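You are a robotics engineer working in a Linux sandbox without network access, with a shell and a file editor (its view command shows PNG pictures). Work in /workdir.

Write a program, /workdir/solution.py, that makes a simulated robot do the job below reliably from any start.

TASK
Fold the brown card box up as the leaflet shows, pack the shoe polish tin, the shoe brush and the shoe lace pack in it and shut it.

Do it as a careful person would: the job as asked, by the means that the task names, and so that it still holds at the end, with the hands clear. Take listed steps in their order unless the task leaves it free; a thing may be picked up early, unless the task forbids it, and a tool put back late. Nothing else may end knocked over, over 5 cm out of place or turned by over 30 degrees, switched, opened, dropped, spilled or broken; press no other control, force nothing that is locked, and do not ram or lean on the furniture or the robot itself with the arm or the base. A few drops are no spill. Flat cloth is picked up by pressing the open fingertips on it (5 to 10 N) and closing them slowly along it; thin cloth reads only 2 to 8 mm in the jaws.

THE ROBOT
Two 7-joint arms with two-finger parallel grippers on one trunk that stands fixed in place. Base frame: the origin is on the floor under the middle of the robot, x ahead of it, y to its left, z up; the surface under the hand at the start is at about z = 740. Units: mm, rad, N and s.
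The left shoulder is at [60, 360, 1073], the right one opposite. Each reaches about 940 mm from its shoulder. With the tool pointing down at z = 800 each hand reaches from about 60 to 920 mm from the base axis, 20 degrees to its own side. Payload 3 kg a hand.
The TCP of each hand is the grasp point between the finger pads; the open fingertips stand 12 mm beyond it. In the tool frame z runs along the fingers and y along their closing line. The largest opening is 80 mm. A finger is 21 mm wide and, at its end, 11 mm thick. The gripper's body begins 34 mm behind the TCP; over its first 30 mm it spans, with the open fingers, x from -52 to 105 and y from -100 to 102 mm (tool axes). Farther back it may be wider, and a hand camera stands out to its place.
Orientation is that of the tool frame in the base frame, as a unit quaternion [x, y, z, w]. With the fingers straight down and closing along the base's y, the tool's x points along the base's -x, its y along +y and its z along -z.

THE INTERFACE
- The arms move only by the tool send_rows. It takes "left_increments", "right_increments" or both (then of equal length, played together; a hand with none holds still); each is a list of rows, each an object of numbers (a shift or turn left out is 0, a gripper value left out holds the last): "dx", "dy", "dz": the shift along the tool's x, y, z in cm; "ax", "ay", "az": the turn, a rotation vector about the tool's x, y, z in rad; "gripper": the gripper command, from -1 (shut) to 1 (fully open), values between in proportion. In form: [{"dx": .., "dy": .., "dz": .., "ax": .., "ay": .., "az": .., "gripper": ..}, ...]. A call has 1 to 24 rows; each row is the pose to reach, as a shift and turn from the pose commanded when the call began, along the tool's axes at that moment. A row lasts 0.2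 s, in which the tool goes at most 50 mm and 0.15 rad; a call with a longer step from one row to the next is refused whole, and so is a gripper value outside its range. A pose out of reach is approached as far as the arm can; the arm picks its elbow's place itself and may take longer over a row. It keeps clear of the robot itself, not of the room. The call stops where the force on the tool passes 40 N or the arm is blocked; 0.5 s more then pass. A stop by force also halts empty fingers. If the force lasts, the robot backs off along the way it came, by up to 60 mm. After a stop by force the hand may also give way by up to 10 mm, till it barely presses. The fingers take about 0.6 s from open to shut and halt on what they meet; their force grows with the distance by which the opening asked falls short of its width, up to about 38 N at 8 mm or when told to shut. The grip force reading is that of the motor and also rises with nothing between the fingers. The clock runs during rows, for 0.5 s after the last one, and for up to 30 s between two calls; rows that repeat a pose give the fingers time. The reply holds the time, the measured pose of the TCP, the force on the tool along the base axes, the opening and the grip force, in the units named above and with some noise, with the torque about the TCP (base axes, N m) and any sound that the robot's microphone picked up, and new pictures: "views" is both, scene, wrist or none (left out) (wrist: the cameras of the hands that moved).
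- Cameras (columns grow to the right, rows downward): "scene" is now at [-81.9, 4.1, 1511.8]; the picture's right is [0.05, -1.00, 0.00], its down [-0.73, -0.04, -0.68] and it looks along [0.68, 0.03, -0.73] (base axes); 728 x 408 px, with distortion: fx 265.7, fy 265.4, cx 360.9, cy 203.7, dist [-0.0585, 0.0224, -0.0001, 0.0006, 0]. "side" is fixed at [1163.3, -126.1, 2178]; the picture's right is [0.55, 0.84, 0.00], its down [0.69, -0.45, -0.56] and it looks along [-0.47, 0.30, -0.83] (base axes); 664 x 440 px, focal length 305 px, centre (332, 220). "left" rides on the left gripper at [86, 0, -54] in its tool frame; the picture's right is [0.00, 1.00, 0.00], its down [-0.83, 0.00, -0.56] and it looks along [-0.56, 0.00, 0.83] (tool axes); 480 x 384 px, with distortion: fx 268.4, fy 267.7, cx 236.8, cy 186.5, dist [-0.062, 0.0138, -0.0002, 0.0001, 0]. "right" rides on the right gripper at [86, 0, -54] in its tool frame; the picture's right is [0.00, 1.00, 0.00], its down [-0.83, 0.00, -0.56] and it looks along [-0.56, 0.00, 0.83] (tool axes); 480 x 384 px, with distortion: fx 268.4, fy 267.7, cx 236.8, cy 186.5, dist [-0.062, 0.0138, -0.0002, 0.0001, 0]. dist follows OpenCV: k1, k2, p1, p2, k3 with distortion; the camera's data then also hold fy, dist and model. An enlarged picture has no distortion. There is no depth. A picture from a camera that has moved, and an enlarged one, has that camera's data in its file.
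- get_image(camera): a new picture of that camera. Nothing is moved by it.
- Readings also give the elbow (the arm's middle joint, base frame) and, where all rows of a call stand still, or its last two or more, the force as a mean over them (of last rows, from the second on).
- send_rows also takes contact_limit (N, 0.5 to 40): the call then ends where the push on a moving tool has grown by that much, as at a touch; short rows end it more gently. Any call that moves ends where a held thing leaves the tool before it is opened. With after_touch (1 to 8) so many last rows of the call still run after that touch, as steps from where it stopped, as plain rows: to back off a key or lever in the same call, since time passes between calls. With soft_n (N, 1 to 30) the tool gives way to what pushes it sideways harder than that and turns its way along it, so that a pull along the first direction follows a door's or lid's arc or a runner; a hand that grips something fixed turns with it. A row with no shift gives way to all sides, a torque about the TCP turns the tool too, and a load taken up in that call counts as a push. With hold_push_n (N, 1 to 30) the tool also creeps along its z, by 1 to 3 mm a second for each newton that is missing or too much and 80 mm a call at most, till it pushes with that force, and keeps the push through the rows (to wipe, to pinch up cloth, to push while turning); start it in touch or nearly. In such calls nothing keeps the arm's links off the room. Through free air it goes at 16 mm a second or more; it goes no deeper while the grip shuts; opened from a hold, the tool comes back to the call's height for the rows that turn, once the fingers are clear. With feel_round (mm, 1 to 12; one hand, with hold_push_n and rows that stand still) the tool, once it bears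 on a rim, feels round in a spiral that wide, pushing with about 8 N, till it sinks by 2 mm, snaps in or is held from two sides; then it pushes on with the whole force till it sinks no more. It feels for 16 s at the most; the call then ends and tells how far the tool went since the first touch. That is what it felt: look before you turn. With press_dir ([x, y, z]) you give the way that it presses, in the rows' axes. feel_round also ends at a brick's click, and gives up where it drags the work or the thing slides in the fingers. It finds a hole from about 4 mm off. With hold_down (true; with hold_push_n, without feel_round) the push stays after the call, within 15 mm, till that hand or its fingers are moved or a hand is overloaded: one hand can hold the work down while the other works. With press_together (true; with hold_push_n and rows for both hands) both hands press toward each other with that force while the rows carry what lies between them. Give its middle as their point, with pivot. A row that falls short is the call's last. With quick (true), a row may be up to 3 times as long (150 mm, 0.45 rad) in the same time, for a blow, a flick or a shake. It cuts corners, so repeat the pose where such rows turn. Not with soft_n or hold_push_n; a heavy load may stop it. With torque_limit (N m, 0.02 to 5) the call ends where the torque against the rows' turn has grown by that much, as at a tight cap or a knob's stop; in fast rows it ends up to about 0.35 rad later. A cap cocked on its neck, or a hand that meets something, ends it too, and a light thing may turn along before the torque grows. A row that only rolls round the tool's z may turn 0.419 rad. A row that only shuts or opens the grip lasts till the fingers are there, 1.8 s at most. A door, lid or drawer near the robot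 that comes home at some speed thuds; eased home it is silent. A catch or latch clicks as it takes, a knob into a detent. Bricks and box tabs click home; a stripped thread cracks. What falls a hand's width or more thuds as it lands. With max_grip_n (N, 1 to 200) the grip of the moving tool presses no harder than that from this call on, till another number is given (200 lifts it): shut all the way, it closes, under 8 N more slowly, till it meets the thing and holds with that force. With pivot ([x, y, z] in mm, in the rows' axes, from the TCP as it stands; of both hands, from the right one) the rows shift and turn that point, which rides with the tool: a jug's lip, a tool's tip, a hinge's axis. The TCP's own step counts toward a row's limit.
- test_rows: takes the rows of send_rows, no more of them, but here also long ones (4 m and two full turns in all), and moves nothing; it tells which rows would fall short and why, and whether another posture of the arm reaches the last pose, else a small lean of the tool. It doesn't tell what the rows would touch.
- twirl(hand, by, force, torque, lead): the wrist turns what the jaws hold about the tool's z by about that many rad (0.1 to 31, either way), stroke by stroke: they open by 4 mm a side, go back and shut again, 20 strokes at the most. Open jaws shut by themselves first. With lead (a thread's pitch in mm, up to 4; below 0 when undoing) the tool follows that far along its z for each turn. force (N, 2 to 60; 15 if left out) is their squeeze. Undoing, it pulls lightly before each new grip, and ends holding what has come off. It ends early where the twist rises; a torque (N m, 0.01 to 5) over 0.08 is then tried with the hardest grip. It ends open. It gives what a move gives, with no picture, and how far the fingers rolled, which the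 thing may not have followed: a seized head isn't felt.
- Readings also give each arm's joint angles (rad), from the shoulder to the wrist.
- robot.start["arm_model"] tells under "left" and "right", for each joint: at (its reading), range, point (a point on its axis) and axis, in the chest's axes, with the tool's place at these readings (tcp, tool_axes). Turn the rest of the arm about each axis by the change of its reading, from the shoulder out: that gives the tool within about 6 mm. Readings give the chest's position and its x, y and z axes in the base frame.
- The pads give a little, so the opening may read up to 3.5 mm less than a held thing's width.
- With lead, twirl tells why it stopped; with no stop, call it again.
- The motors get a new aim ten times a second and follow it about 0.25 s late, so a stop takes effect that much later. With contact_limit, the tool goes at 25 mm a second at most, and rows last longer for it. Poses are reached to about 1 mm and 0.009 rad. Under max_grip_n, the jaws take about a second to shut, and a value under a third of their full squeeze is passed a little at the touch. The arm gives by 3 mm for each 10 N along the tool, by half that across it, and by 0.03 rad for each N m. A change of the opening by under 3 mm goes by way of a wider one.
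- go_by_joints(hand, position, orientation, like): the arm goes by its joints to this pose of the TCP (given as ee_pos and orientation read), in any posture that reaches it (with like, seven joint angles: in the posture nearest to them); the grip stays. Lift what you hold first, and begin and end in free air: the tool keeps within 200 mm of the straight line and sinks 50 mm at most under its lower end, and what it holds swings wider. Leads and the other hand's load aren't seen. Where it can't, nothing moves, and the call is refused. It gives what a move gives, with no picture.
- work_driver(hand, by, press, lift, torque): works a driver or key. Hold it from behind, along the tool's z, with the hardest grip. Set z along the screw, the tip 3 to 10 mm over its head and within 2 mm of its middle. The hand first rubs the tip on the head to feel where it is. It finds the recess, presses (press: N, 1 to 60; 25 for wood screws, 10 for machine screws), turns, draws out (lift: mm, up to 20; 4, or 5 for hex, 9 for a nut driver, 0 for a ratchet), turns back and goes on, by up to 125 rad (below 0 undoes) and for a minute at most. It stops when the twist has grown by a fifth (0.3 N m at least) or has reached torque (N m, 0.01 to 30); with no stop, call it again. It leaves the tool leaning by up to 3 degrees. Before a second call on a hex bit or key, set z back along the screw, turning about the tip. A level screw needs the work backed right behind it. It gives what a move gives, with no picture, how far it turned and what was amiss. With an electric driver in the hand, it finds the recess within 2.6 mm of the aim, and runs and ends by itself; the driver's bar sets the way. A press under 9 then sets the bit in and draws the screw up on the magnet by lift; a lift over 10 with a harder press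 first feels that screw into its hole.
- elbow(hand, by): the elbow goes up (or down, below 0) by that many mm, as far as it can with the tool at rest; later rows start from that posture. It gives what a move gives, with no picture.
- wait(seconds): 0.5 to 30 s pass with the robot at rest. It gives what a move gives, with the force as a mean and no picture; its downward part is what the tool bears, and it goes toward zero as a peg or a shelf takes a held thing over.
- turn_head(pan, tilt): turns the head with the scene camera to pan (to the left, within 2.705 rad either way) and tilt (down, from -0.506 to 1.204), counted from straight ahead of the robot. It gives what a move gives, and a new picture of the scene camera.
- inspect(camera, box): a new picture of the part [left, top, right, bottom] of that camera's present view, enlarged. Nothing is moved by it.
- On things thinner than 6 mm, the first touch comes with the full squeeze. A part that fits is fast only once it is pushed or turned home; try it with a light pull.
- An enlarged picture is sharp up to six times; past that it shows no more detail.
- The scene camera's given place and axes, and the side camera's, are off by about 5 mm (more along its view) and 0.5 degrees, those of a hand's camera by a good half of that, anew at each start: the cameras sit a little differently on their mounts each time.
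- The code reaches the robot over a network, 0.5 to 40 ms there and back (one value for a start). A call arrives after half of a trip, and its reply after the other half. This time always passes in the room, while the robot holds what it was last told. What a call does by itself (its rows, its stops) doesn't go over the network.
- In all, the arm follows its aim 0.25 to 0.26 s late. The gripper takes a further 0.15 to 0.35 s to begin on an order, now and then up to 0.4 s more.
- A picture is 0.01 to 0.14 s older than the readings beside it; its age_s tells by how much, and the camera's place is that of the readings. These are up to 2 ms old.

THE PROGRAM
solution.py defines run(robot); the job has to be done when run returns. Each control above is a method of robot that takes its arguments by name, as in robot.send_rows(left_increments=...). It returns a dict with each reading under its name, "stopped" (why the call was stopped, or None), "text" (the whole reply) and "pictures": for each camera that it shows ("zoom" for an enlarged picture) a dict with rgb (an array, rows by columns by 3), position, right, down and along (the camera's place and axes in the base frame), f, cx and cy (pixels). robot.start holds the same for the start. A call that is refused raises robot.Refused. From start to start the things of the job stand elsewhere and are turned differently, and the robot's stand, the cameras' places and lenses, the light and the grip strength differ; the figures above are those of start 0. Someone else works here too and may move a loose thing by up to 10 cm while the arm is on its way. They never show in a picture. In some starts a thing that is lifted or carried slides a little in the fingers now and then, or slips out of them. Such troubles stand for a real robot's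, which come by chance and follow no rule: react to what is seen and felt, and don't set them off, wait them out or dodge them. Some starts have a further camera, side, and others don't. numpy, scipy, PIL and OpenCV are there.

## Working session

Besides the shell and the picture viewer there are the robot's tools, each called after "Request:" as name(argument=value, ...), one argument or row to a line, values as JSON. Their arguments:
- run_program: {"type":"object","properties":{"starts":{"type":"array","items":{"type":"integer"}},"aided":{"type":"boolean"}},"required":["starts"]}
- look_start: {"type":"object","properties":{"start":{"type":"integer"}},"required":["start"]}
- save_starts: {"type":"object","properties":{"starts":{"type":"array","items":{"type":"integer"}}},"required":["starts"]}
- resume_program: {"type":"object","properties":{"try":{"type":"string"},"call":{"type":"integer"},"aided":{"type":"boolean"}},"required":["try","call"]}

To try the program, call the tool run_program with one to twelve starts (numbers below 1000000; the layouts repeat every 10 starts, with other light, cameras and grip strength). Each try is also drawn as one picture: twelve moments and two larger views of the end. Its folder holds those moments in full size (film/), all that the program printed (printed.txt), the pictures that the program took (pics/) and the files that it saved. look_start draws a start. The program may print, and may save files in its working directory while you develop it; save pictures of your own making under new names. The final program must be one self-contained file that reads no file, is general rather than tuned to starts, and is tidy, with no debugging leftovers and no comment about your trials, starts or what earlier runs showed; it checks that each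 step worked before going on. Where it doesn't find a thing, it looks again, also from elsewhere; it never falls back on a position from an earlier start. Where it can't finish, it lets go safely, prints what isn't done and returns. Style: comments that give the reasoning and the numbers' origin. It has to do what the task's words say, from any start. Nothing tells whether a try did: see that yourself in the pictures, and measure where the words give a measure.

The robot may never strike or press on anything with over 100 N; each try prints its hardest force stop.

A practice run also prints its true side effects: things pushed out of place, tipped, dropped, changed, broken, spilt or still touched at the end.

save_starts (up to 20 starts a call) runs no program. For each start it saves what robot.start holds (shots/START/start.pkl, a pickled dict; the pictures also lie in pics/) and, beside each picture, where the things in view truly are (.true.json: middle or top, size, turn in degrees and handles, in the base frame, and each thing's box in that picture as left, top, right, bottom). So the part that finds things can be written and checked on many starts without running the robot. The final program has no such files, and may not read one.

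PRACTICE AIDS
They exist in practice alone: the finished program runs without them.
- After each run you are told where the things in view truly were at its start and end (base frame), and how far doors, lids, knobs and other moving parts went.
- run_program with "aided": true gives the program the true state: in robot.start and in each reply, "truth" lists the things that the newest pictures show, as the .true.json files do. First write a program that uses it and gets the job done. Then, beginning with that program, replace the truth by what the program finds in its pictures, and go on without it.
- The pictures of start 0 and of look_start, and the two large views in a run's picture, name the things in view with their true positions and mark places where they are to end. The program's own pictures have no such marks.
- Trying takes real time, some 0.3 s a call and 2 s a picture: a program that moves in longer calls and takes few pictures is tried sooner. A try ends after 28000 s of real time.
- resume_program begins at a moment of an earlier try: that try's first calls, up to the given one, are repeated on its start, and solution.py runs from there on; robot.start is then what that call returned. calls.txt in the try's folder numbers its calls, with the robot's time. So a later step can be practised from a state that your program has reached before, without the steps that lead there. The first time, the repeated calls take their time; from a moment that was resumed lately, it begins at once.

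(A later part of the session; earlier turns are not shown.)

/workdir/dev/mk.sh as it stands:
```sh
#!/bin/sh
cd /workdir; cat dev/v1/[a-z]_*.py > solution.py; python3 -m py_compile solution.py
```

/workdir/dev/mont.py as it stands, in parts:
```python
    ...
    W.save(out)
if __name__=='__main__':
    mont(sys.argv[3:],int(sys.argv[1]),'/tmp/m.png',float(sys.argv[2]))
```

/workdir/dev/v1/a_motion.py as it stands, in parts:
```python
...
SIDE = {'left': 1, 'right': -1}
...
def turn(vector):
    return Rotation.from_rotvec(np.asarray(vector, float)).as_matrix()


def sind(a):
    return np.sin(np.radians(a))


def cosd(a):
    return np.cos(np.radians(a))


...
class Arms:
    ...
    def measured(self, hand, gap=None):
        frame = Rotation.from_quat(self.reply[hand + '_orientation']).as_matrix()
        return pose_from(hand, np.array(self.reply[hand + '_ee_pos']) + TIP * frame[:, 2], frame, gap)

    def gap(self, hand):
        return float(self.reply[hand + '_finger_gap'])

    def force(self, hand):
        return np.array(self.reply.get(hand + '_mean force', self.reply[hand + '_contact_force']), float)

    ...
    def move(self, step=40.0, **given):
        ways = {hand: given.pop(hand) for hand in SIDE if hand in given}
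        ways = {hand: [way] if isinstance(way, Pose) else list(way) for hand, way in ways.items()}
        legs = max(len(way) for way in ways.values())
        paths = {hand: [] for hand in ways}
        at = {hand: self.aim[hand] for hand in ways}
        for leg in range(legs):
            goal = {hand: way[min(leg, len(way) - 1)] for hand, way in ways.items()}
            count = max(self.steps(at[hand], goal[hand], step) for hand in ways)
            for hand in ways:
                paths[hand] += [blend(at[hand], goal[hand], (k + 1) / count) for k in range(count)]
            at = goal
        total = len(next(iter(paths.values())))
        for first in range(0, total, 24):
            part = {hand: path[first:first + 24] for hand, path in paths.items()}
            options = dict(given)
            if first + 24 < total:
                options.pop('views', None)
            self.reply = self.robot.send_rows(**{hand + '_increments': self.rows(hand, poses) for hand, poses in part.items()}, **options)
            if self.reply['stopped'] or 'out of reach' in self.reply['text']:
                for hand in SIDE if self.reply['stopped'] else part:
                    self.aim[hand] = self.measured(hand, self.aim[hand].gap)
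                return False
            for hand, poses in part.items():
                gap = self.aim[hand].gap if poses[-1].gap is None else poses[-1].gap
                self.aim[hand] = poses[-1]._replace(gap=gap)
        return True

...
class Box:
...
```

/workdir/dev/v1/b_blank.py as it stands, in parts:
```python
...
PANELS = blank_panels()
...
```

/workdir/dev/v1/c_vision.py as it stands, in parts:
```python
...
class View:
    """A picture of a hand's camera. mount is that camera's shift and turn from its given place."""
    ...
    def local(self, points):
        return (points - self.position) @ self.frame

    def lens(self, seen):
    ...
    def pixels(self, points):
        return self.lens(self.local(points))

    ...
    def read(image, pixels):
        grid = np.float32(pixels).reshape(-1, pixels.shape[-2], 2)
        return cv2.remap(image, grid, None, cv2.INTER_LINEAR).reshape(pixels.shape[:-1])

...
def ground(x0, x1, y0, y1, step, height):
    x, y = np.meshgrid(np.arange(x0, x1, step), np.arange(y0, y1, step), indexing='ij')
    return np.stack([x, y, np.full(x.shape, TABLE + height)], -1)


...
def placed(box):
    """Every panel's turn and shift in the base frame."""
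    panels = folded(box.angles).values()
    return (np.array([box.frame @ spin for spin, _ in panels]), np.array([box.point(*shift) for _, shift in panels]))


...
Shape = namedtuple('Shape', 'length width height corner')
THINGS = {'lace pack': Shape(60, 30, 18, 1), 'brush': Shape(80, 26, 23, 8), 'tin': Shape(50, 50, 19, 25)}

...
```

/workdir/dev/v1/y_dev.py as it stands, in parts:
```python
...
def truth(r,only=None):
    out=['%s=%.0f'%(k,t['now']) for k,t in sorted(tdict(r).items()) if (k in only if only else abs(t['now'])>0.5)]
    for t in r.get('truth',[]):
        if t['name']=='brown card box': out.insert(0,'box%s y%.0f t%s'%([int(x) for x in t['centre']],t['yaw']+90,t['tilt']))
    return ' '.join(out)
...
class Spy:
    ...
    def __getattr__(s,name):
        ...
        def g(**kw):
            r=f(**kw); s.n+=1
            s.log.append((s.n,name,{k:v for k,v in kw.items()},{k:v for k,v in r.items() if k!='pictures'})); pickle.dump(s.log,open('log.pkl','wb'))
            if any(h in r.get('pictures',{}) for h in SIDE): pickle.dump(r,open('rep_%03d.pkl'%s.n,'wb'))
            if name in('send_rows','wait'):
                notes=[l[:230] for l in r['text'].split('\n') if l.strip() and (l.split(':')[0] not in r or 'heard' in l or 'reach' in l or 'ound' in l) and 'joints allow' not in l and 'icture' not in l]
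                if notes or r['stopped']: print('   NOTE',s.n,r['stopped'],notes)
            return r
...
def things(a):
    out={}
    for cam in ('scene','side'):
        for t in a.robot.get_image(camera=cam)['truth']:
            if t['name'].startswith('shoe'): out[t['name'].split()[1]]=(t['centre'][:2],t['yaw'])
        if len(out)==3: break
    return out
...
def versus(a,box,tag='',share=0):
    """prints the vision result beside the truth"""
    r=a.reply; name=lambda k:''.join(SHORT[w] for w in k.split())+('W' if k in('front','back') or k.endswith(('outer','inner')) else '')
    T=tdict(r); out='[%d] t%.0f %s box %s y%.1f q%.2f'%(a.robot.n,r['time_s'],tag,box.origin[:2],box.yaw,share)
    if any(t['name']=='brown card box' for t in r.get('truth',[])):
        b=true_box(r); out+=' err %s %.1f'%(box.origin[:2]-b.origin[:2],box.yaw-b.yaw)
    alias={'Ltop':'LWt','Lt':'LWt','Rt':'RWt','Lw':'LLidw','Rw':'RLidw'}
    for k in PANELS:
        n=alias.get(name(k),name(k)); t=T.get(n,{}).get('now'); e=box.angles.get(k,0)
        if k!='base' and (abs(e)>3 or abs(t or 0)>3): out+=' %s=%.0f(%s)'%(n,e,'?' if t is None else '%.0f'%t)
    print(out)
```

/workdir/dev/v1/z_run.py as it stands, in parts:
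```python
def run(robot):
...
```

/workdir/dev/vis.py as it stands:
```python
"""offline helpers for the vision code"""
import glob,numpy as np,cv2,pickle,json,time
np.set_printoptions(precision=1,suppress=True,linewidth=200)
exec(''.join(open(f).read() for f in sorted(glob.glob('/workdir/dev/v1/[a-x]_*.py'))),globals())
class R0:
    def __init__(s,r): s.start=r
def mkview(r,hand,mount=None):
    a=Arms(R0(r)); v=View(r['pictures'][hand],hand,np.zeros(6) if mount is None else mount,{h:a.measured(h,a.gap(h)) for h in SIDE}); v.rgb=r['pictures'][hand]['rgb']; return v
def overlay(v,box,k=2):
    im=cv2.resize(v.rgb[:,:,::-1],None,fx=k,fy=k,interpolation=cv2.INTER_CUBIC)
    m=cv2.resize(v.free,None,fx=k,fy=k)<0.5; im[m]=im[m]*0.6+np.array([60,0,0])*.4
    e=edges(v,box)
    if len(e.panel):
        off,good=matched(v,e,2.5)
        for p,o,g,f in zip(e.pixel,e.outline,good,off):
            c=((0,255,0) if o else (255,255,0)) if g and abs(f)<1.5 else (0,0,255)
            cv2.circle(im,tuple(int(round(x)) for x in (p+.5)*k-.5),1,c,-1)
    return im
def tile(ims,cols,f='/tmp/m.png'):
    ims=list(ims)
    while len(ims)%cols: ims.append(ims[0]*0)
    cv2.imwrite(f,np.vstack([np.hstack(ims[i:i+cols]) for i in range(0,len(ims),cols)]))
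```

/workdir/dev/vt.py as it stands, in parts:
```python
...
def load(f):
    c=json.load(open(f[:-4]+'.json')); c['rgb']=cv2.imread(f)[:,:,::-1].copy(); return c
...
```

```bash
cd /workdir; sed -i "s/    for k in PANELS:/    for k in list(PANELS)[1:]:/" dev/v1/y_dev.py
cat > dev/fake.py <<'E'
"""Kinematic stand-in for the robot, for smoke tests: integrates rows, paints the model box. usage: python3 dev/fake.py [shot]"""
import sys,os,pickle,copy,json,numpy as np,cv2
from scipy.spatial.transform import Rotation as Rot
sys.path.insert(0,'/workdir'); import solution as S
class Refused(Exception): pass
class Fake:
    Refused=Refused
    def __init__(s,shot):
        s.start=pickle.load(open(f'/workdir/shots/{shot}/start.pkl','rb')); s.r={k:copy.deepcopy(v) for k,v in s.start.items() if k!='pictures'}
        J=json.load(open(f'/workdir/shots/{shot}/pics/000_scene.true.json')); J=J if isinstance(J,list) else J.get('things',J)
        b=[t for t in J if t['name']=='brown card box'][0]; s.box=S.Box([*b['centre'][:2],740],b['yaw']+90); s.calls=0; s.pics=0
        s.things={n:[*t['centre'][:2],t['yaw']] for t in J for n in S.THINGS if t['name'].startswith('shoe') and t['name'].endswith(n)}
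    def picture(s,h):
        F=Rot.from_quat(s.r[h+'_orientation']).as_matrix(); p=dict(s.start['pictures'][h]); s.pics+=1
        p.update(position=np.array(s.r[h+'_ee_pos'])+F@[86,0,-54],right=F@[0,1,0],down=F@[-.829,0,-.559],along=F@[-.559,0,.829])
        v=S.View(p,h,np.zeros(6),{}); im=np.full(p['rgb'].shape,(150,140,125),np.uint8)
        def paint(P,c):
            P=np.array(P,float); P=np.concatenate([np.linspace(a,b,12) for a,b in zip(P,np.roll(P,-1,0))]); L=v.local(P); L[:,2]=np.maximum(L[:,2],.3*np.linalg.norm(L,axis=1))
            cv2.fillPoly(im,[np.int32(v.lens(L)*16)],c,cv2.LINE_AA,4)
        paint([(510,-480,740),(960,-480,740),(960,480,740),(510,480,740)],(115,125,140))
        for n,(x,y,yaw) in s.things.items():
            t=S.THINGS[n]; a=np.arange(0,360,15.)+7.5
            o=np.c_[(t.length/2-t.corner)*np.sign(S.cosd(a))+t.corner*S.cosd(a),(t.width/2-t.corner)*np.sign(S.sind(a))+t.corner*S.sind(a),0*a]@S.turn([0,0,np.radians(yaw)]).T
            for z in np.linspace(0,t.height,8): paint(o+[x,y,740+z],{'tin':(25,25,25),'brush':(150,100,60) if z>10 else (25,25,25),'lace pack':(200,50,50)}[n])
        L=[(np.c_[o,np.zeros(len(o))]@sp.T+sh,sp) for (_,_,_,o),sp,sh in zip(S.PANELS.values(),*S.placed(s.box))]
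        for P,sp in sorted(L,key=lambda x:-np.linalg.norm(x[0].mean(0)-v.position)): paint(P,tuple(int(c*(.75+.25*sp[:,2]@[.3,.5,.8])) for c in (180,140,100)))
        p['rgb']=im; return p
    def reply(s,cams=(),dt=0):
        s.calls+=1; s.r['time_s']+=dt
        return {**copy.deepcopy(s.r),'stopped':None,'text':'','pictures':{h:s.picture(h) for h in cams},'truth':[]}
    def send_rows(s,views=None,**k):
        hands=[h for h in S.SIDE if h+'_increments' in k]
        assert len({len(k[h+'_increments']) for h in hands})==1
        for h in hands:
            rows=k[h+'_increments']; assert 1<=len(rows)<=24; json.dumps(rows,allow_nan=False)
            F=Rot.from_quat(s.r[h+'_orientation']); P=np.array(s.r[h+'_ee_pos']); d0=np.zeros(3); r0=Rot.identity()
            for w in rows:
                d=10*np.array([w['dx'],w['dy'],w['dz']]); r=Rot.from_rotvec([w['ax'],w['ay'],w['az']])
                assert np.linalg.norm(d-d0)<=50 and (r0.inv()*r).magnitude()<=.15,(np.linalg.norm(d-d0),(r0.inv()*r).magnitude()); d0,r0=d,r
                if 'gripper' in w: s.r[h+'_finger_gap']=40*(w['gripper']+1)
            s.r[h+'_ee_pos']=P+F.apply(d); s.r[h+'_orientation']=(F*r).as_quat()
            tip=s.r[h+'_ee_pos'][2]+12*(F*r).as_matrix()[2,2]-740; s.r[h+'_contact_force']=[0,0,2.2*max(0,3-tip)]
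        return s.reply(hands if views in('wrist','both') else (),.5+.2*len(rows))
    def wait(s,seconds): return s.reply(dt=seconds)
    def get_image(s,camera): return s.reply([camera])
if __name__=='__main__':
    os.makedirs('/tmp/fake',exist_ok=True); os.chdir('/tmp/fake')
    f=Fake(int(sys.argv[1]) if len(sys.argv)>1 else 0)
    if os.path.exists('/workdir/dev/fake_hooks.py'): exec(open('/workdir/dev/fake_hooks.py').read())
    S.run(f); print('calls',f.calls,'pictures',f.pics,'time',f.r['time_s'])
E
sh dev/mk.sh; time python3 dev/fake.py 0 2>&1 | tail -20
```

```text
[0] t0 start box [662.5  33.5] y-37.3 q0.48
[2] t5 survey box [660.5  35.1] y-38.1 q0.85
mounts [ 3.9  1.4  1.4  0.1 -0.4  1. ] [ 2.8 -0.7 -0.  -0.  -0.7  0.9] edge [510.6   1.8]
[5] press L [753.1 153.1 738.5] F [0.  0.  9.9] gap 0.0
[5] press R [567.8 -82.9 738.5] F [0.  0.  9.9] gap 0.0
[7] dragged L [569.9 163.2 738.5] F [0.  0.  9.9] gap 0.0
[7] dragged R [ 585.9 -136.4  738.5] F [0.  0.  9.9] gap 0.0
[9] t23 dragged box [661.1  33.8] y-38.1 q0.63
[12] press L [753.7 151.9 738.5] F [0.  0.  9.9] gap 0.0
[12] press R [568.5 -84.2 738.5] F [0.  0.  9.9] gap 0.0
[14] dragged L [569.9 163.3 738.5] F [0.  0.  9.9] gap 0.0
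[14] dragged R [ 585.8 -136.3  738.5] F [0.  0.  9.9] gap 0.0
[16] t40 dragged box [661.1  33.8] y-38.1 q0.63
calls 18 pictures 12 time 44.80000000000001
real	0m5.457s
user	0m4.897s
sys	0m0.855s
```

Request:
run_program(
  starts=[0,2,5],
  aided=true,
)

```text
start 0: the program ran to its end; ended at 43 s after 17 calls; force stops 0; side effects: none; picture: runs/045_start0/film.png
truly, at the start (base frame, mm): brown card box middle [659.0, 35.0, 741.0], turned -127.0 degrees; shoe polish tin middle [605.0, 292.0, 749.0], turned -121.0 degrees; brown card box inside top [662.0, 33.0, 742.0], turned -127.0 degrees; shoe brush middle [641.0, -268.0, 751.0], turned -54.0 degrees; shoe lace pack middle [736.0, -251.0, 749.0], turned -92.0 degrees; brown card box left front ear middle [660.0, 158.0, 741.0], turned to -0.0 degrees (shut 90.0, open 0.0); brown card box front wall middle [600.0, 80.0, 741.0], turned to 0.0 degrees (shut 90.0, open 0.0); brown card box left outer wall middle [723.0, 121.0, 741.0], turned to -0.0 degrees (shut 90.0, open 0.0); brown card box left wall top middle [740.0, 144.0, 741.0], turned to -0.0 degrees (shut 90.0, open 0.0); brown card box left inner wall middle [757.0, 166.0, 741.0], turned to -0.0 degrees (shut 90.0, open 0.0); brown card box right front ear middle [541.0, -1.0, 741.0], turned to -0.0 degrees (shut 90.0, open 0.0); brown card box right inner wall middle [561.0, -95.0, 741.0], turned to -0.0 degrees (shut 90.0, open 0.0); brown card box right wall top middle [578.0, -73.0, 741.0], turned to -0.0 degrees (shut 90.0, open 0.0); brown card box left back ear middle [777.0, 71.0, 741.0], turned to 0.0 degrees (shut 90.0, open 0.0); brown card box right outer wall middle [595.0, -50.0, 741.0], turned to -0.0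 degrees (shut 90.0, open 0.0); brown card box back wall middle [719.0, -10.0, 741.0], turned to -0.0 degrees (shut 90.0, open 0.0)
truly, at the end (base frame, mm): brown card box middle [589.0, 17.0, 741.0], turned -92.0 degrees; shoe polish tin middle [605.0, 292.0, 749.0], turned -121.0 degrees; brown card box inside top [593.0, 16.0, 742.0], turned -92.0 degrees; shoe brush middle [641.0, -268.0, 751.0], turned -54.0 degrees; shoe lace pack middle [736.0, -251.0, 749.0], turned -92.0 degrees; brown card box left inner wall middle [595.0, 179.0, 741.0], turned to 0.2 degrees (shut 90.0, open 0.0); brown card box left wall top middle [594.0, 152.0, 741.0], turned to -0.1 degrees (shut 90.0, open 0.0); brown card box right inner wall middle [583.0, -146.0, 741.0], turned to 0.3 degrees (shut 90.0, open 0.0); brown card box left back ear middle [665.0, 113.0, 741.0], turned to 0.0 degrees (shut 90.0, open 0.0); brown card box left outer wall middle [593.0, 123.0, 741.0], turned to -0.0 degrees (shut 90.0, open 0.0); brown card box right wall top middle [584.0, -119.0, 741.0], turned to -0.3 degrees (shut 90.0, open 0.0); brown card box left lid wing middle [741.0, 103.0, 741.0], turned to 0.0 degrees (shut 90.0, open 0.0); brown card box right back ear middle [658.0, -85.0, 741.0], turned to 0.1 degrees (shut 90.0, open 0.0); brown card box right outer wall middle [585.0, -90.0, 741.0], turned to 0.0 degrees (shut 90.0, open 0.0); brown card box left front ear middle [520.0, 118.0, 741.0], turned to 0.0 degrees (shut 90.0, open 0.0); brown card box right lid wing middle [735.0, -80.0, 741.0], turned to 0.0 degrees (shut 90.0, open 0.0)
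truly, parts that move: brown card box left front ear turns from 90 (shut) to 0 (open) degrees: -0 at the start, -0 to -0 on the way, 0 at the end; brown card box front wall turns from 90 (shut) to 0 (open) degrees: 0 at the start, 0 to 0 on the way, 0 at the end; brown card box left outer wall turns from 90 (shut) to 0 (open) degrees: -0 at the start, -0.1 to -0 on the way, -0 at the end; brown card box left wall top turns from 90 (shut) to 0 (open) degrees: -0 at the start, -0.2 to 0.5 on the way, -0.1 at the end; brown card box left inner wall turns from 90 (shut) to 0 (open) degrees: -0 at the start, -0 to 0.2 on the way, 0.2 at the end; brown card box right front ear turns from 90 (shut) to 0 (open) degrees: -0 at the start, -0 to -0 on the way, 0 at the end; brown card box right inner wall turns from 90 (shut) to 0 (open) degrees: -0 at the start, -0 to 0.4 on the way, 0.3 at the end; brown card box right wall top turns from 90 (shut) to 0 (open) degrees: -0 at the start, -0.3 to -0 on the way, -0.3 at the end
[0] t0 start box [662.5  33.5] y-37.3 q0.48 err [ 3.5 -1.5] -0.4
[2] t8 survey box [658.9  35.3] y-36.9 q0.96 err [-0.1  0.3] -0.0
mounts [ 1.2 -2.1  4.   0.3 -0.1  0. ] [-1.1  2.1 -0.7 -0.3 -0.4  0. ] edge [510.6   0.6]
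[5] press L [749.8 155.1 742. ] F [-1.2  0.4  5.2] gap 0.0
[5] press R [568.7 -84.6 741.8] F [-2.5 -1.7  5.8] gap 0.0
[7] dragged L [572.5 163.8 741.3] F [2.4 0.2 6.4] gap 0.0
[7] dragged R [ 585.  -136.6  741.9] F [-3.3  0.8  9. ] gap 0.0
[9] t26 dragged box [605.4  20.2] y-9.5 q0.97 err [0.4 0.2] -0.3
[12] press L [630.7 168.1 741.9] F [-3.6  0.8  8.3] gap 0.0
[12] press R [ 581.  -128.2  741.9] F [-3.5 -3.7  8.4] gap 0.0
[13] dragged L [582.7 164.3 741.8] F [3.4 0.8 7.8] gap 0.0
[13] dragged R [ 584.1 -134.9  741.9] F [-1.9  0.3  6. ] gap 0.0
[15] t38 dragged box [588.8  16.7] y-2.2 q0.97 err [-0.2 -0.3] -0.1

start 2: the program ran to its end; ended at 40 s after 17 calls; force stops 0; side effects: none; picture: runs/045_start2/film.png
truly, at the start (base frame, mm): brown card box middle [638.0, 65.0, 741.0], turned -61.0 degrees; shoe polish tin middle [667.0, 319.0, 749.0], turned -68.0 degrees; brown card box inside top [642.0, 67.0, 742.0], turned -61.0 degrees; shoe brush middle [610.0, -318.0, 751.0], turned -91.0 degrees; shoe lace pack middle [732.0, -312.0, 749.0], turned -77.0 degrees; brown card box left inner wall middle [558.0, 207.0, 741.0], turned to -0.0 degrees (shut 90.0, open 0.0); brown card box left wall top middle [572.0, 183.0, 741.0], turned to -0.0 degrees (shut 90.0, open 0.0); brown card box left back ear middle [653.0, 187.0, 741.0], turned to 0.0 degrees (shut 90.0, open 0.0); brown card box left outer wall middle [586.0, 158.0, 741.0], turned to -0.0 degrees (shut 90.0, open 0.0); brown card box left lid wing middle [723.0, 218.0, 741.0], turned to 0.0 degrees (shut 90.0, open 0.0); brown card box left front ear middle [526.0, 116.0, 741.0], turned to -0.0 degrees (shut 90.0, open 0.0); brown card box back wall middle [703.0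, 102.0, 741.0], turned to -0.0 degrees (shut 90.0, open 0.0); brown card box lid middle [767.0, 138.0, 741.0], turned to -0.0 degrees (shut 90.0, open 0.0); brown card box front wall middle [574.0, 29.0, 741.0], turned to 0.0 degrees (shut 90.0, open 0.0); brown card box tuck flap middle [828.0, 172.0, 741.0], turned to -0.0 degrees (shut 90.0, open 0.0); brown card box right front ear middle [623.0, -57.0, 741.0], turned to -0.0 degrees (shut 90.0, open 0.0)
truly, at the end (base frame, mm): brown card box middle [589.0, 15.0, 741.0], turned -89.0 degrees; shoe polish tin middle [667.0, 319.0, 749.0], turned -68.0 degrees; brown card box inside top [593.0, 15.0, 742.0], turned -89.0 degrees; shoe brush middle [610.0, -318.0, 751.0], turned -91.0 degrees; shoe lace pack middle [732.0, -312.0, 749.0], turned -77.0 degrees; brown card box left inner wall middle [585.0, 178.0, 741.0], turned to 0.4 degrees (shut 90.0, open 0.0); brown card box right inner wall middle [593.0, -148.0, 741.0], turned to 0.2 degrees (shut 90.0, open 0.0); brown card box left wall top middle [586.0, 150.0, 741.0], turned to -0.4 degrees (shut 90.0, open 0.0); brown card box left back ear middle [660.0, 116.0, 741.0], turned to 0.0 degrees (shut 90.0, open 0.0); brown card box right wall top middle [593.0, -120.0, 741.0], turned to -0.2 degrees (shut 90.0, open 0.0); brown card box left outer wall middle [587.0, 122.0, 741.0], turned to 0.0 degrees (shut 90.0, open 0.0); brown card box left lid wing middle [736.0, 110.0, 741.0], turned to 0.0 degrees (shut 90.0, open 0.0); brown card box right back ear middle [664.0, -83.0, 741.0], turned to 0.0 degrees (shut 90.0, open 0.0); brown card box right outer wall middle [592.0, -92.0, 741.0], turned to -0.0 degrees (shut 90.0, open 0.0); brown card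 box left front ear middle [514.0, 112.0, 741.0], turned to 0.0 degrees (shut 90.0, open 0.0); brown card box right lid wing middle [741.0, -73.0, 741.0], turned to 0.0 degrees (shut 90.0, open 0.0)
truly, parts that move: brown card box left inner wall turns from 90 (shut) to 0 (open) degrees: -0 at the start, -0 to 0.5 on the way, 0.4 at the end; brown card box left wall top turns from 90 (shut) to 0 (open) degrees: -0 at the start, -0.4 to -0 on the way, -0.4 at the end; brown card box left back ear turns from 90 (shut) to 0 (open) degrees: 0 at the start, 0 to 0 on the way, 0 at the end; brown card box left outer wall turns from 90 (shut) to 0 (open) degrees: -0 at the start, -0 to -0 on the way, 0 at the end; brown card box left lid wing turns from 90 (shut) to 0 (open) degrees: 0 at the start, 0 to 0 on the way, 0 at the end; brown card box left front ear turns from 90 (shut) to 0 (open) degrees: -0 at the start, -0 to -0 on the way, 0 at the end; brown card box back wall turns from 90 (shut) to 0 (open) degrees: -0 at the start, -0 to -0 on the way, -0 at the end; brown card box lid turns from 90 (shut) to 0 (open) degrees: -0 at the start, -0 to -0 on the way, -0 at the end
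[0] t0 start box [636.6  63.1] y29.8 q0.69 err [-1.4 -1.9] 0.8
[2] t8 survey box [637.5  64.7] y29.3 q0.97 err [-0.5 -0.3] -0.1
mounts [-1.2  0.8  3.1 -0.2  0.2  0.3] [ 0.6 -1.8 -5.   0.2  0.2 -0. ] edge [508.7   0.8]
[5] press L [564.  195.1 741.9] F [-2.8 -0.4  7.8] gap 0.0
[5] press R [711.1 -66.3 741.8] F [-1.5 -0.7  5.8] gap 0.0
[7] dragged L [585.  159.3 741.8] F [-1.7 -0.5  8. ] gap 0.0
[7] dragged R [ 575.  -139.2  741.8] F [3.7 0.7 6.4] gap 0.0
[9] t26 dragged box [597.6  12.4] y4.8 q0.96 err [-0.4 -0.6] -0.2
[12] press L [584.7 161.6 742. ] F [-2.8  1.9  7.1] gap 0.0
[12] press R [ 610.3 -137.2  741.9] F [-2.2 -1.   5.7] gap 0.0
[13] dragged L [585.2 164.5 741.9] F [ 0.3 -1.2  6.5] gap 0.0
[13] dragged R [ 583.4 -134.8  741.9] F [3.2 1.5 7.2] gap 0.0
[15] t35 dragged box [588.6  14.4] y1.4 q0.97 err [-0.4 -0.6] 0.2

start 5: the program ran to its end; ended at 40 s after 17 calls; force stops 0; side effects: none; picture: runs/045_start5/film.png
truly, at the start (base frame, mm): brown card box middle [631.0, -54.0, 741.0], turned -103.0 degrees; shoe polish tin middle [666.0, 297.0, 749.0], turned -101.0 degrees; brown card box inside top [635.0, -55.0, 742.0], turned -103.0 degrees; shoe brush middle [619.0, -309.0, 751.0], turned -75.0 degrees; shoe lace pack middle [727.0, -329.0, 749.0], turned -82.0 degrees; brown card box right front ear middle [537.0, -134.0, 741.0], turned to -0.0 degrees (shut 90.0, open 0.0); brown card box right inner wall middle [594.0, -212.0, 741.0], turned to -0.0 degrees (shut 90.0, open 0.0); brown card box right wall top middle [600.0, -185.0, 741.0], turned to -0.0 degrees (shut 90.0, open 0.0); brown card box right outer wall middle [606.0, -158.0, 741.0], turned to -0.0 degrees (shut 90.0, open 0.0); brown card box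 left front ear middle [583.0, 59.0, 741.0], turned to -0.0 degrees (shut 90.0, open 0.0); brown card box right back ear middle [679.0, -167.0, 741.0], turned to 0.0 degrees (shut 90.0, open 0.0); brown card box front wall middle [559.0, -37.0, 741.0], turned to 0.0 degrees (shut 90.0, open 0.0); brown card box left inner wall middle [668.0, 105.0, 741.0], turned to -0.0 degrees (shut 90.0, open 0.0); brown card box left wall top middle [662.0, 78.0, 741.0], turned to -0.0 degrees (shut 90.0, open 0.0); brown card box left outer wall middle [655.0, 50.0, 741.0], turned to -0.0 degrees (shut 90.0, open 0.0); brown card box back wall middle [703.0, -71.0, 741.0], turned to -0.0 degrees (shut 90.0, open 0.0)
truly, at the end (base frame, mm): brown card box middle [585.0, 15.0, 741.0], turned -90.0 degrees; shoe polish tin middle [666.0, 297.0, 749.0], turned -101.0 degrees; brown card box inside top [589.0, 15.0, 742.0], turned -90.0 degrees; shoe brush middle [619.0, -309.0, 751.0], turned -75.0 degrees; shoe lace pack middle [727.0, -329.0, 749.0], turned -82.0 degrees; brown card box left inner wall middle [586.0, 178.0, 741.0], turned to 0.1 degrees (shut 90.0, open 0.0); brown card box left wall top middle [586.0, 151.0, 741.0], turned to -0.1 degrees (shut 90.0, open 0.0); brown card box right inner wall middle [584.0, -148.0, 741.0], turned to 0.2 degrees (shut 90.0, open 0.0); brown card box left back ear middle [658.0, 114.0, 741.0], turned to 0.0 degrees (shut 90.0, open 0.0); brown card box left outer wall middle [586.0, 122.0, 741.0], turned to -0.0 degrees (shut 90.0, open 0.0); brown card box right wall top middle [584.0, -120.0, 741.0], turned to -0.2 degrees (shut 90.0, open 0.0); brown card box left lid wing middle [735.0, 106.0, 741.0], turned to 0.0 degrees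 (shut 90.0, open 0.0); brown card box right back ear middle [657.0, -84.0, 741.0], turned to 0.0 degrees (shut 90.0, open 0.0); brown card box right outer wall middle [584.0, -92.0, 741.0], turned to -0.0 degrees (shut 90.0, open 0.0); brown card box right lid wing middle [734.0, -77.0, 741.0], turned to 0.0 degrees (shut 90.0, open 0.0); brown card box left front ear middle [513.0, 115.0, 741.0], turned to 0.0 degrees (shut 90.0, open 0.0)
truly, parts that move: brown card box right front ear turns from 90 (shut) to 0 (open) degrees: -0 at the start, -0 to -0 on the way, 0 at the end; brown card box right inner wall turns from 90 (shut) to 0 (open) degrees: -0 at the start, -0 to 0.3 on the way, 0.2 at the end; brown card box right wall top turns from 90 (shut) to 0 (open) degrees: -0 at the start, -0.3 to -0 on the way, -0.2 at the end; brown card box right outer wall turns from 90 (shut) to 0 (open) degrees: -0 at the start, -0 to -0 on the way, -0 at the end; brown card box left front ear turns from 90 (shut) to 0 (open) degrees: -0 at the start, -0 to -0 on the way, 0 at the end; brown card box right back ear turns from 90 (shut) to 0 (open) degrees: 0 at the start, 0 to 0 on the way, 0 at the end; brown card box front wall turns from 90 (shut) to 0 (open) degrees: 0 at the start, 0 to 0.1 on the way, 0.1 at the end; brown card box left inner wall turns from 90 (shut) to 0 (open) degrees: -0 at the start, -0 to 0.2 on the way, 0.1 at the end
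[0] t0 start box [628.6 -56.3] y-13.0 q0.68 err [-2.4 -2.3] 0.1
[2] t8 survey box [631.5 -53.4] y-13.1 q0.97 err [0.5 0.6] -0.0
mounts [ 2.5  1.3 -8.4 -0.2  0.2 -0.1] [ 3.2  1.  -3.9 -0.3 -0.1  0.1] edge [511.6   0.3]
[5] press L [666.3  93.6 741.8] F [-2.4  1.5  6.4] gap 0.1
[5] press R [ 596.9 -198.4  741.9] F [-1.8  2.1  6.4] gap 0.0
[7] dragged L [578.9 171.1 741.9] F [3.2 0.4 5.4] gap 0.1
[7] dragged R [ 584.3 -128.3  741.8] F [ 1.8  1.1 10. ] gap 0.0
[9] t25 dragged box [591.4  15.4] y-2.0 q0.97 err [0.4 0.4] -0.1
[12] press L [596.3 165.1 741.9] F [-2.1  0.3  6.9] gap 0.1
[12] press R [ 585.3 -134.4  742. ] F [-3.3 -2.   8.8] gap 0.0
[13] dragged L [584.6 165.2 741.9] F [3.  0.7 5.2] gap 0.1
[13] dragged R [ 584.6 -134.5  741.9] F [0.2 0.2 5.1] gap 0.0
[15] t34 dragged box [585.7  15.5] y-0.2 q0.97 err [0.7 0.5] -0.2
```

```bash
cd /workdir; ls -la --time-style=full-iso runs/045_start*/printed.txt runs/045_start*/rep_002.pkl runs/045_start*/film.png
```

```text
-rw-r--r-- 1 agent agent 1153040 1970-01-01 00:00:00.000000000 +0000 runs/045_start0/film.png
-rw-r--r-- 1 agent agent     841 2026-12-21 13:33:33.462319049 +0000 runs/045_start0/printed.txt
-rw-r--r-- 1 agent agent 1112134 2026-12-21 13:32:25.150399684 +0000 runs/045_start0/rep_002.pkl
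-rw-r--r-- 1 agent agent 1143277 1970-01-01 00:00:00.000000000 +0000 runs/045_start2/film.png
-rw-r--r-- 1 agent agent     837 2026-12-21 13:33:25.586318778 +0000 runs/045_start2/printed.txt
-rw-r--r-- 1 agent agent 1112148 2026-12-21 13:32:25.115584589 +0000 runs/045_start2/rep_002.pkl
-rw-r--r-- 1 agent agent 1140658 1970-01-01 00:00:00.000000000 +0000 runs/045_start5/film.png
-rw-r--r-- 1 agent agent     836 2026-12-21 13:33:25.074318760 +0000 runs/045_start5/printed.txt
-rw-r--r-- 1 agent agent 1112196 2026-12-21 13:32:23.800288081 +0000 runs/045_start5/rep_002.pkl
```

```bash
cd /workdir
cat > /tmp/t.py <<'E'
import sys; sys.path.insert(0,'/workdir/dev')
from vis import *
ims=[]
for st in (0,2,5):
  for n in (16,17):
    r=pickle.load(open(f'/workdir/runs/045_start{st}/rep_{n:03d}.pkl','rb'))
    for h in SIDE: ims.append(r['pictures'][h]['rgb'][:,:,::-1])
tile(ims,4)
E
python3 /tmp/t.py
```

```text
(no output)
```

View /tmp/m.png

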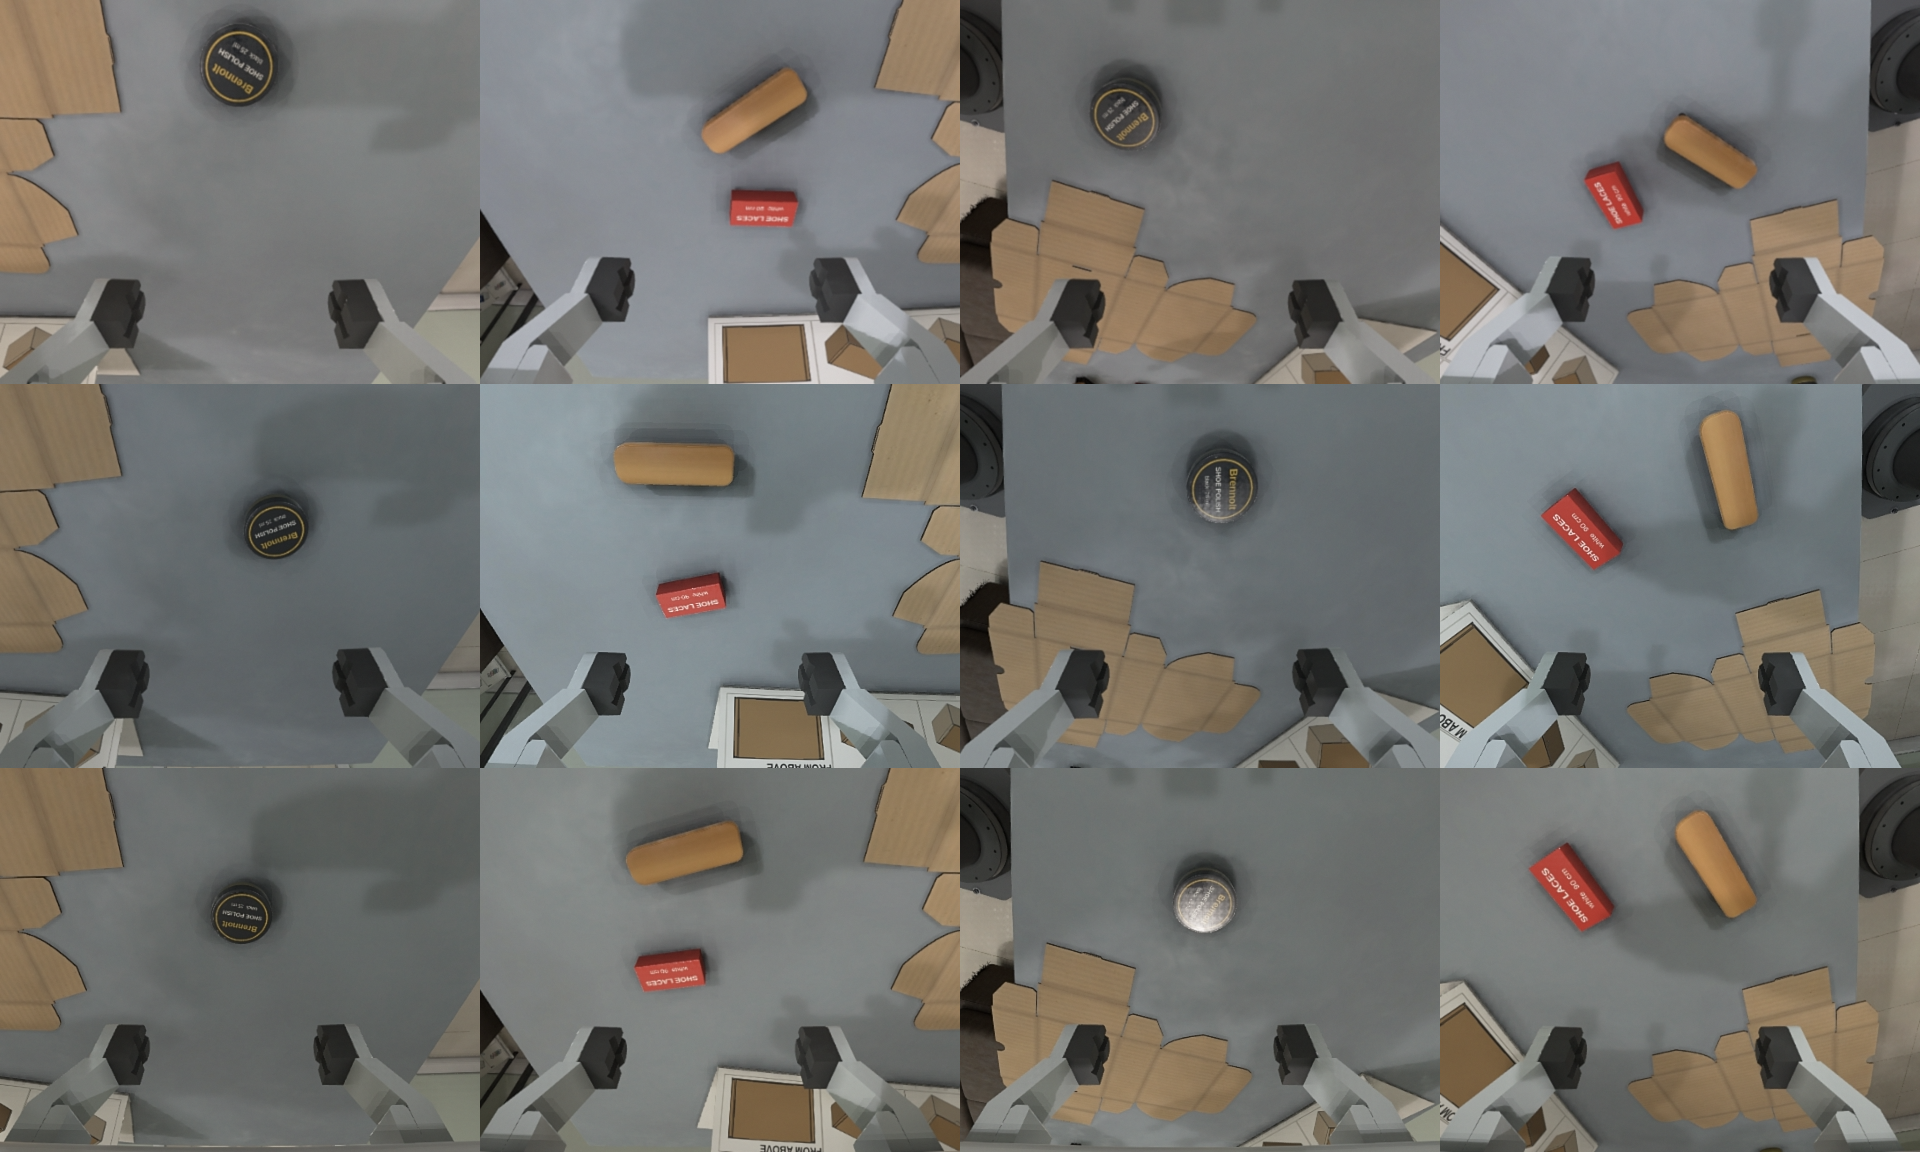

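```bash
cd /workdir; cat > /tmp/t.py <<'E'
import sys; sys.path.insert(0,'/workdir/dev')
from vis import *
import re
ims=[]
for st in (0,2,5):
  L=[l for l in open(f'/workdir/runs/045_start{st}/printed.txt') if l.startswith('mounts')][0]
  M=[np.array(x.split(),float) for x in re.findall(r'\[([^\]]*)\]',L)[:2]]
  for n in (16,17):
    r=pickle.load(open(f'/workdir/runs/045_start{st}/rep_{n:03d}.pkl','rb'))
    T={t['name']:t for t in r['truth']}
    for h,m in zip(SIDE,M):
        v=mkview(r,h,m)
        for nm,hh in ((('shoe polish tin',19),) if h=='left' else (('shoe brush',22),('shoe lace pack',18))):
            x,y=T[nm]['centre'][:2]
            px=v.pixels(ground(x-50,x+50,y-50,y+50,0.5,hh))
            im=cv2.remap(v.rgb,np.float32(px),None,cv2.INTER_LINEAR)[:,:,::-1]
            w=np.uint8(np.clip(v.read(v.warmth,px)*160+50,0,255))
            ims.append(np.vstack([im,cv2.cvtColor(w,cv2.COLOR_GRAY2BGR)]))
            if h=='left':
                W=v.read(v.warmth,px); yy,xx=np.mgrid[:200,:200]; R=np.hypot(yy-100,xx-100)/2
                print(st,n,np.array([W[(R>k-.5)&(R<k+.5)].mean() for k in range(16,28)])*100, 'light',v.read(v.light,px)[R<24].mean().round(2))
            else: print(nm,'warm %.2f red %.2f light %.2f'%tuple(np.median(v.read(c,px)[90:110,90:110]) for c in (v.warmth,v.redness,v.light)), 'card %.2f %.2f'%tuple(np.median(v.read(c,v.pixels(ground(560,620,-170,-140,2,2)))) for c in (v.warmth,v.redness)))
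tile(ims,9)
E
python3 /tmp/t.py
```

```text
0 16 [ 6.   5.7 14.7 31.8 45.1 42.4 27.4 12.4  2.4 -0.3 -0.9 -1.2] light -0.61
shoe brush warm 0.70 red 0.30 light -0.15 card 0.45 0.19
shoe lace pack warm 0.93 red 0.79 light -0.24 card 0.45 0.19
0 17 [ 8.   7.5 14.5 31.  39.4 37.1 22.   7.3  2.1  0.7  0.3  0.7] light -0.43
shoe brush warm 0.79 red 0.32 light -0.23 card 0.45 0.19
shoe lace pack warm 1.10 red 0.94 light -0.36 card 0.45 0.19
2 16 [ 9.1  8.7 19.5 40.2 49.9 48.  33.2 11.1  1.7 -0.1 -0.4  0.4] light -0.65
shoe brush warm 0.71 red 0.30 light -0.15 card 0.45 0.19
shoe lace pack warm 0.89 red 0.75 light -0.19 card 0.45 0.19
2 17 [ 8.4  6.4  9.6 23.9 36.1 34.9 20.6  6.1  1.5  0.5  0.3 -0. ] light -0.33
shoe brush warm 0.74 red 0.32 light -0.00 card 0.45 0.19
shoe lace pack warm 1.13 red 0.97 light -0.33 card 0.45 0.19
5 16 [10.8 12.6 22.8 36.4 43.4 40.2 28.3 15.1  5.5  1.6  1.4  2.2] light -0.64
shoe brush warm 0.74 red 0.30 light -0.24 card 0.46 0.19
shoe lace pack warm 0.90 red 0.77 light -0.21 card 0.46 0.19
5 17 [ 8.2  8.4 11.2 15.3 17.9 16.7 11.9  7.5  4.8  3.3  2.4  2.3] light 0.21
shoe brush warm 0.75 red 0.32 light -0.02 card 0.46 0.19
shoe lace pack warm 1.10 red 0.94 light -0.31 card 0.46 0.19
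```

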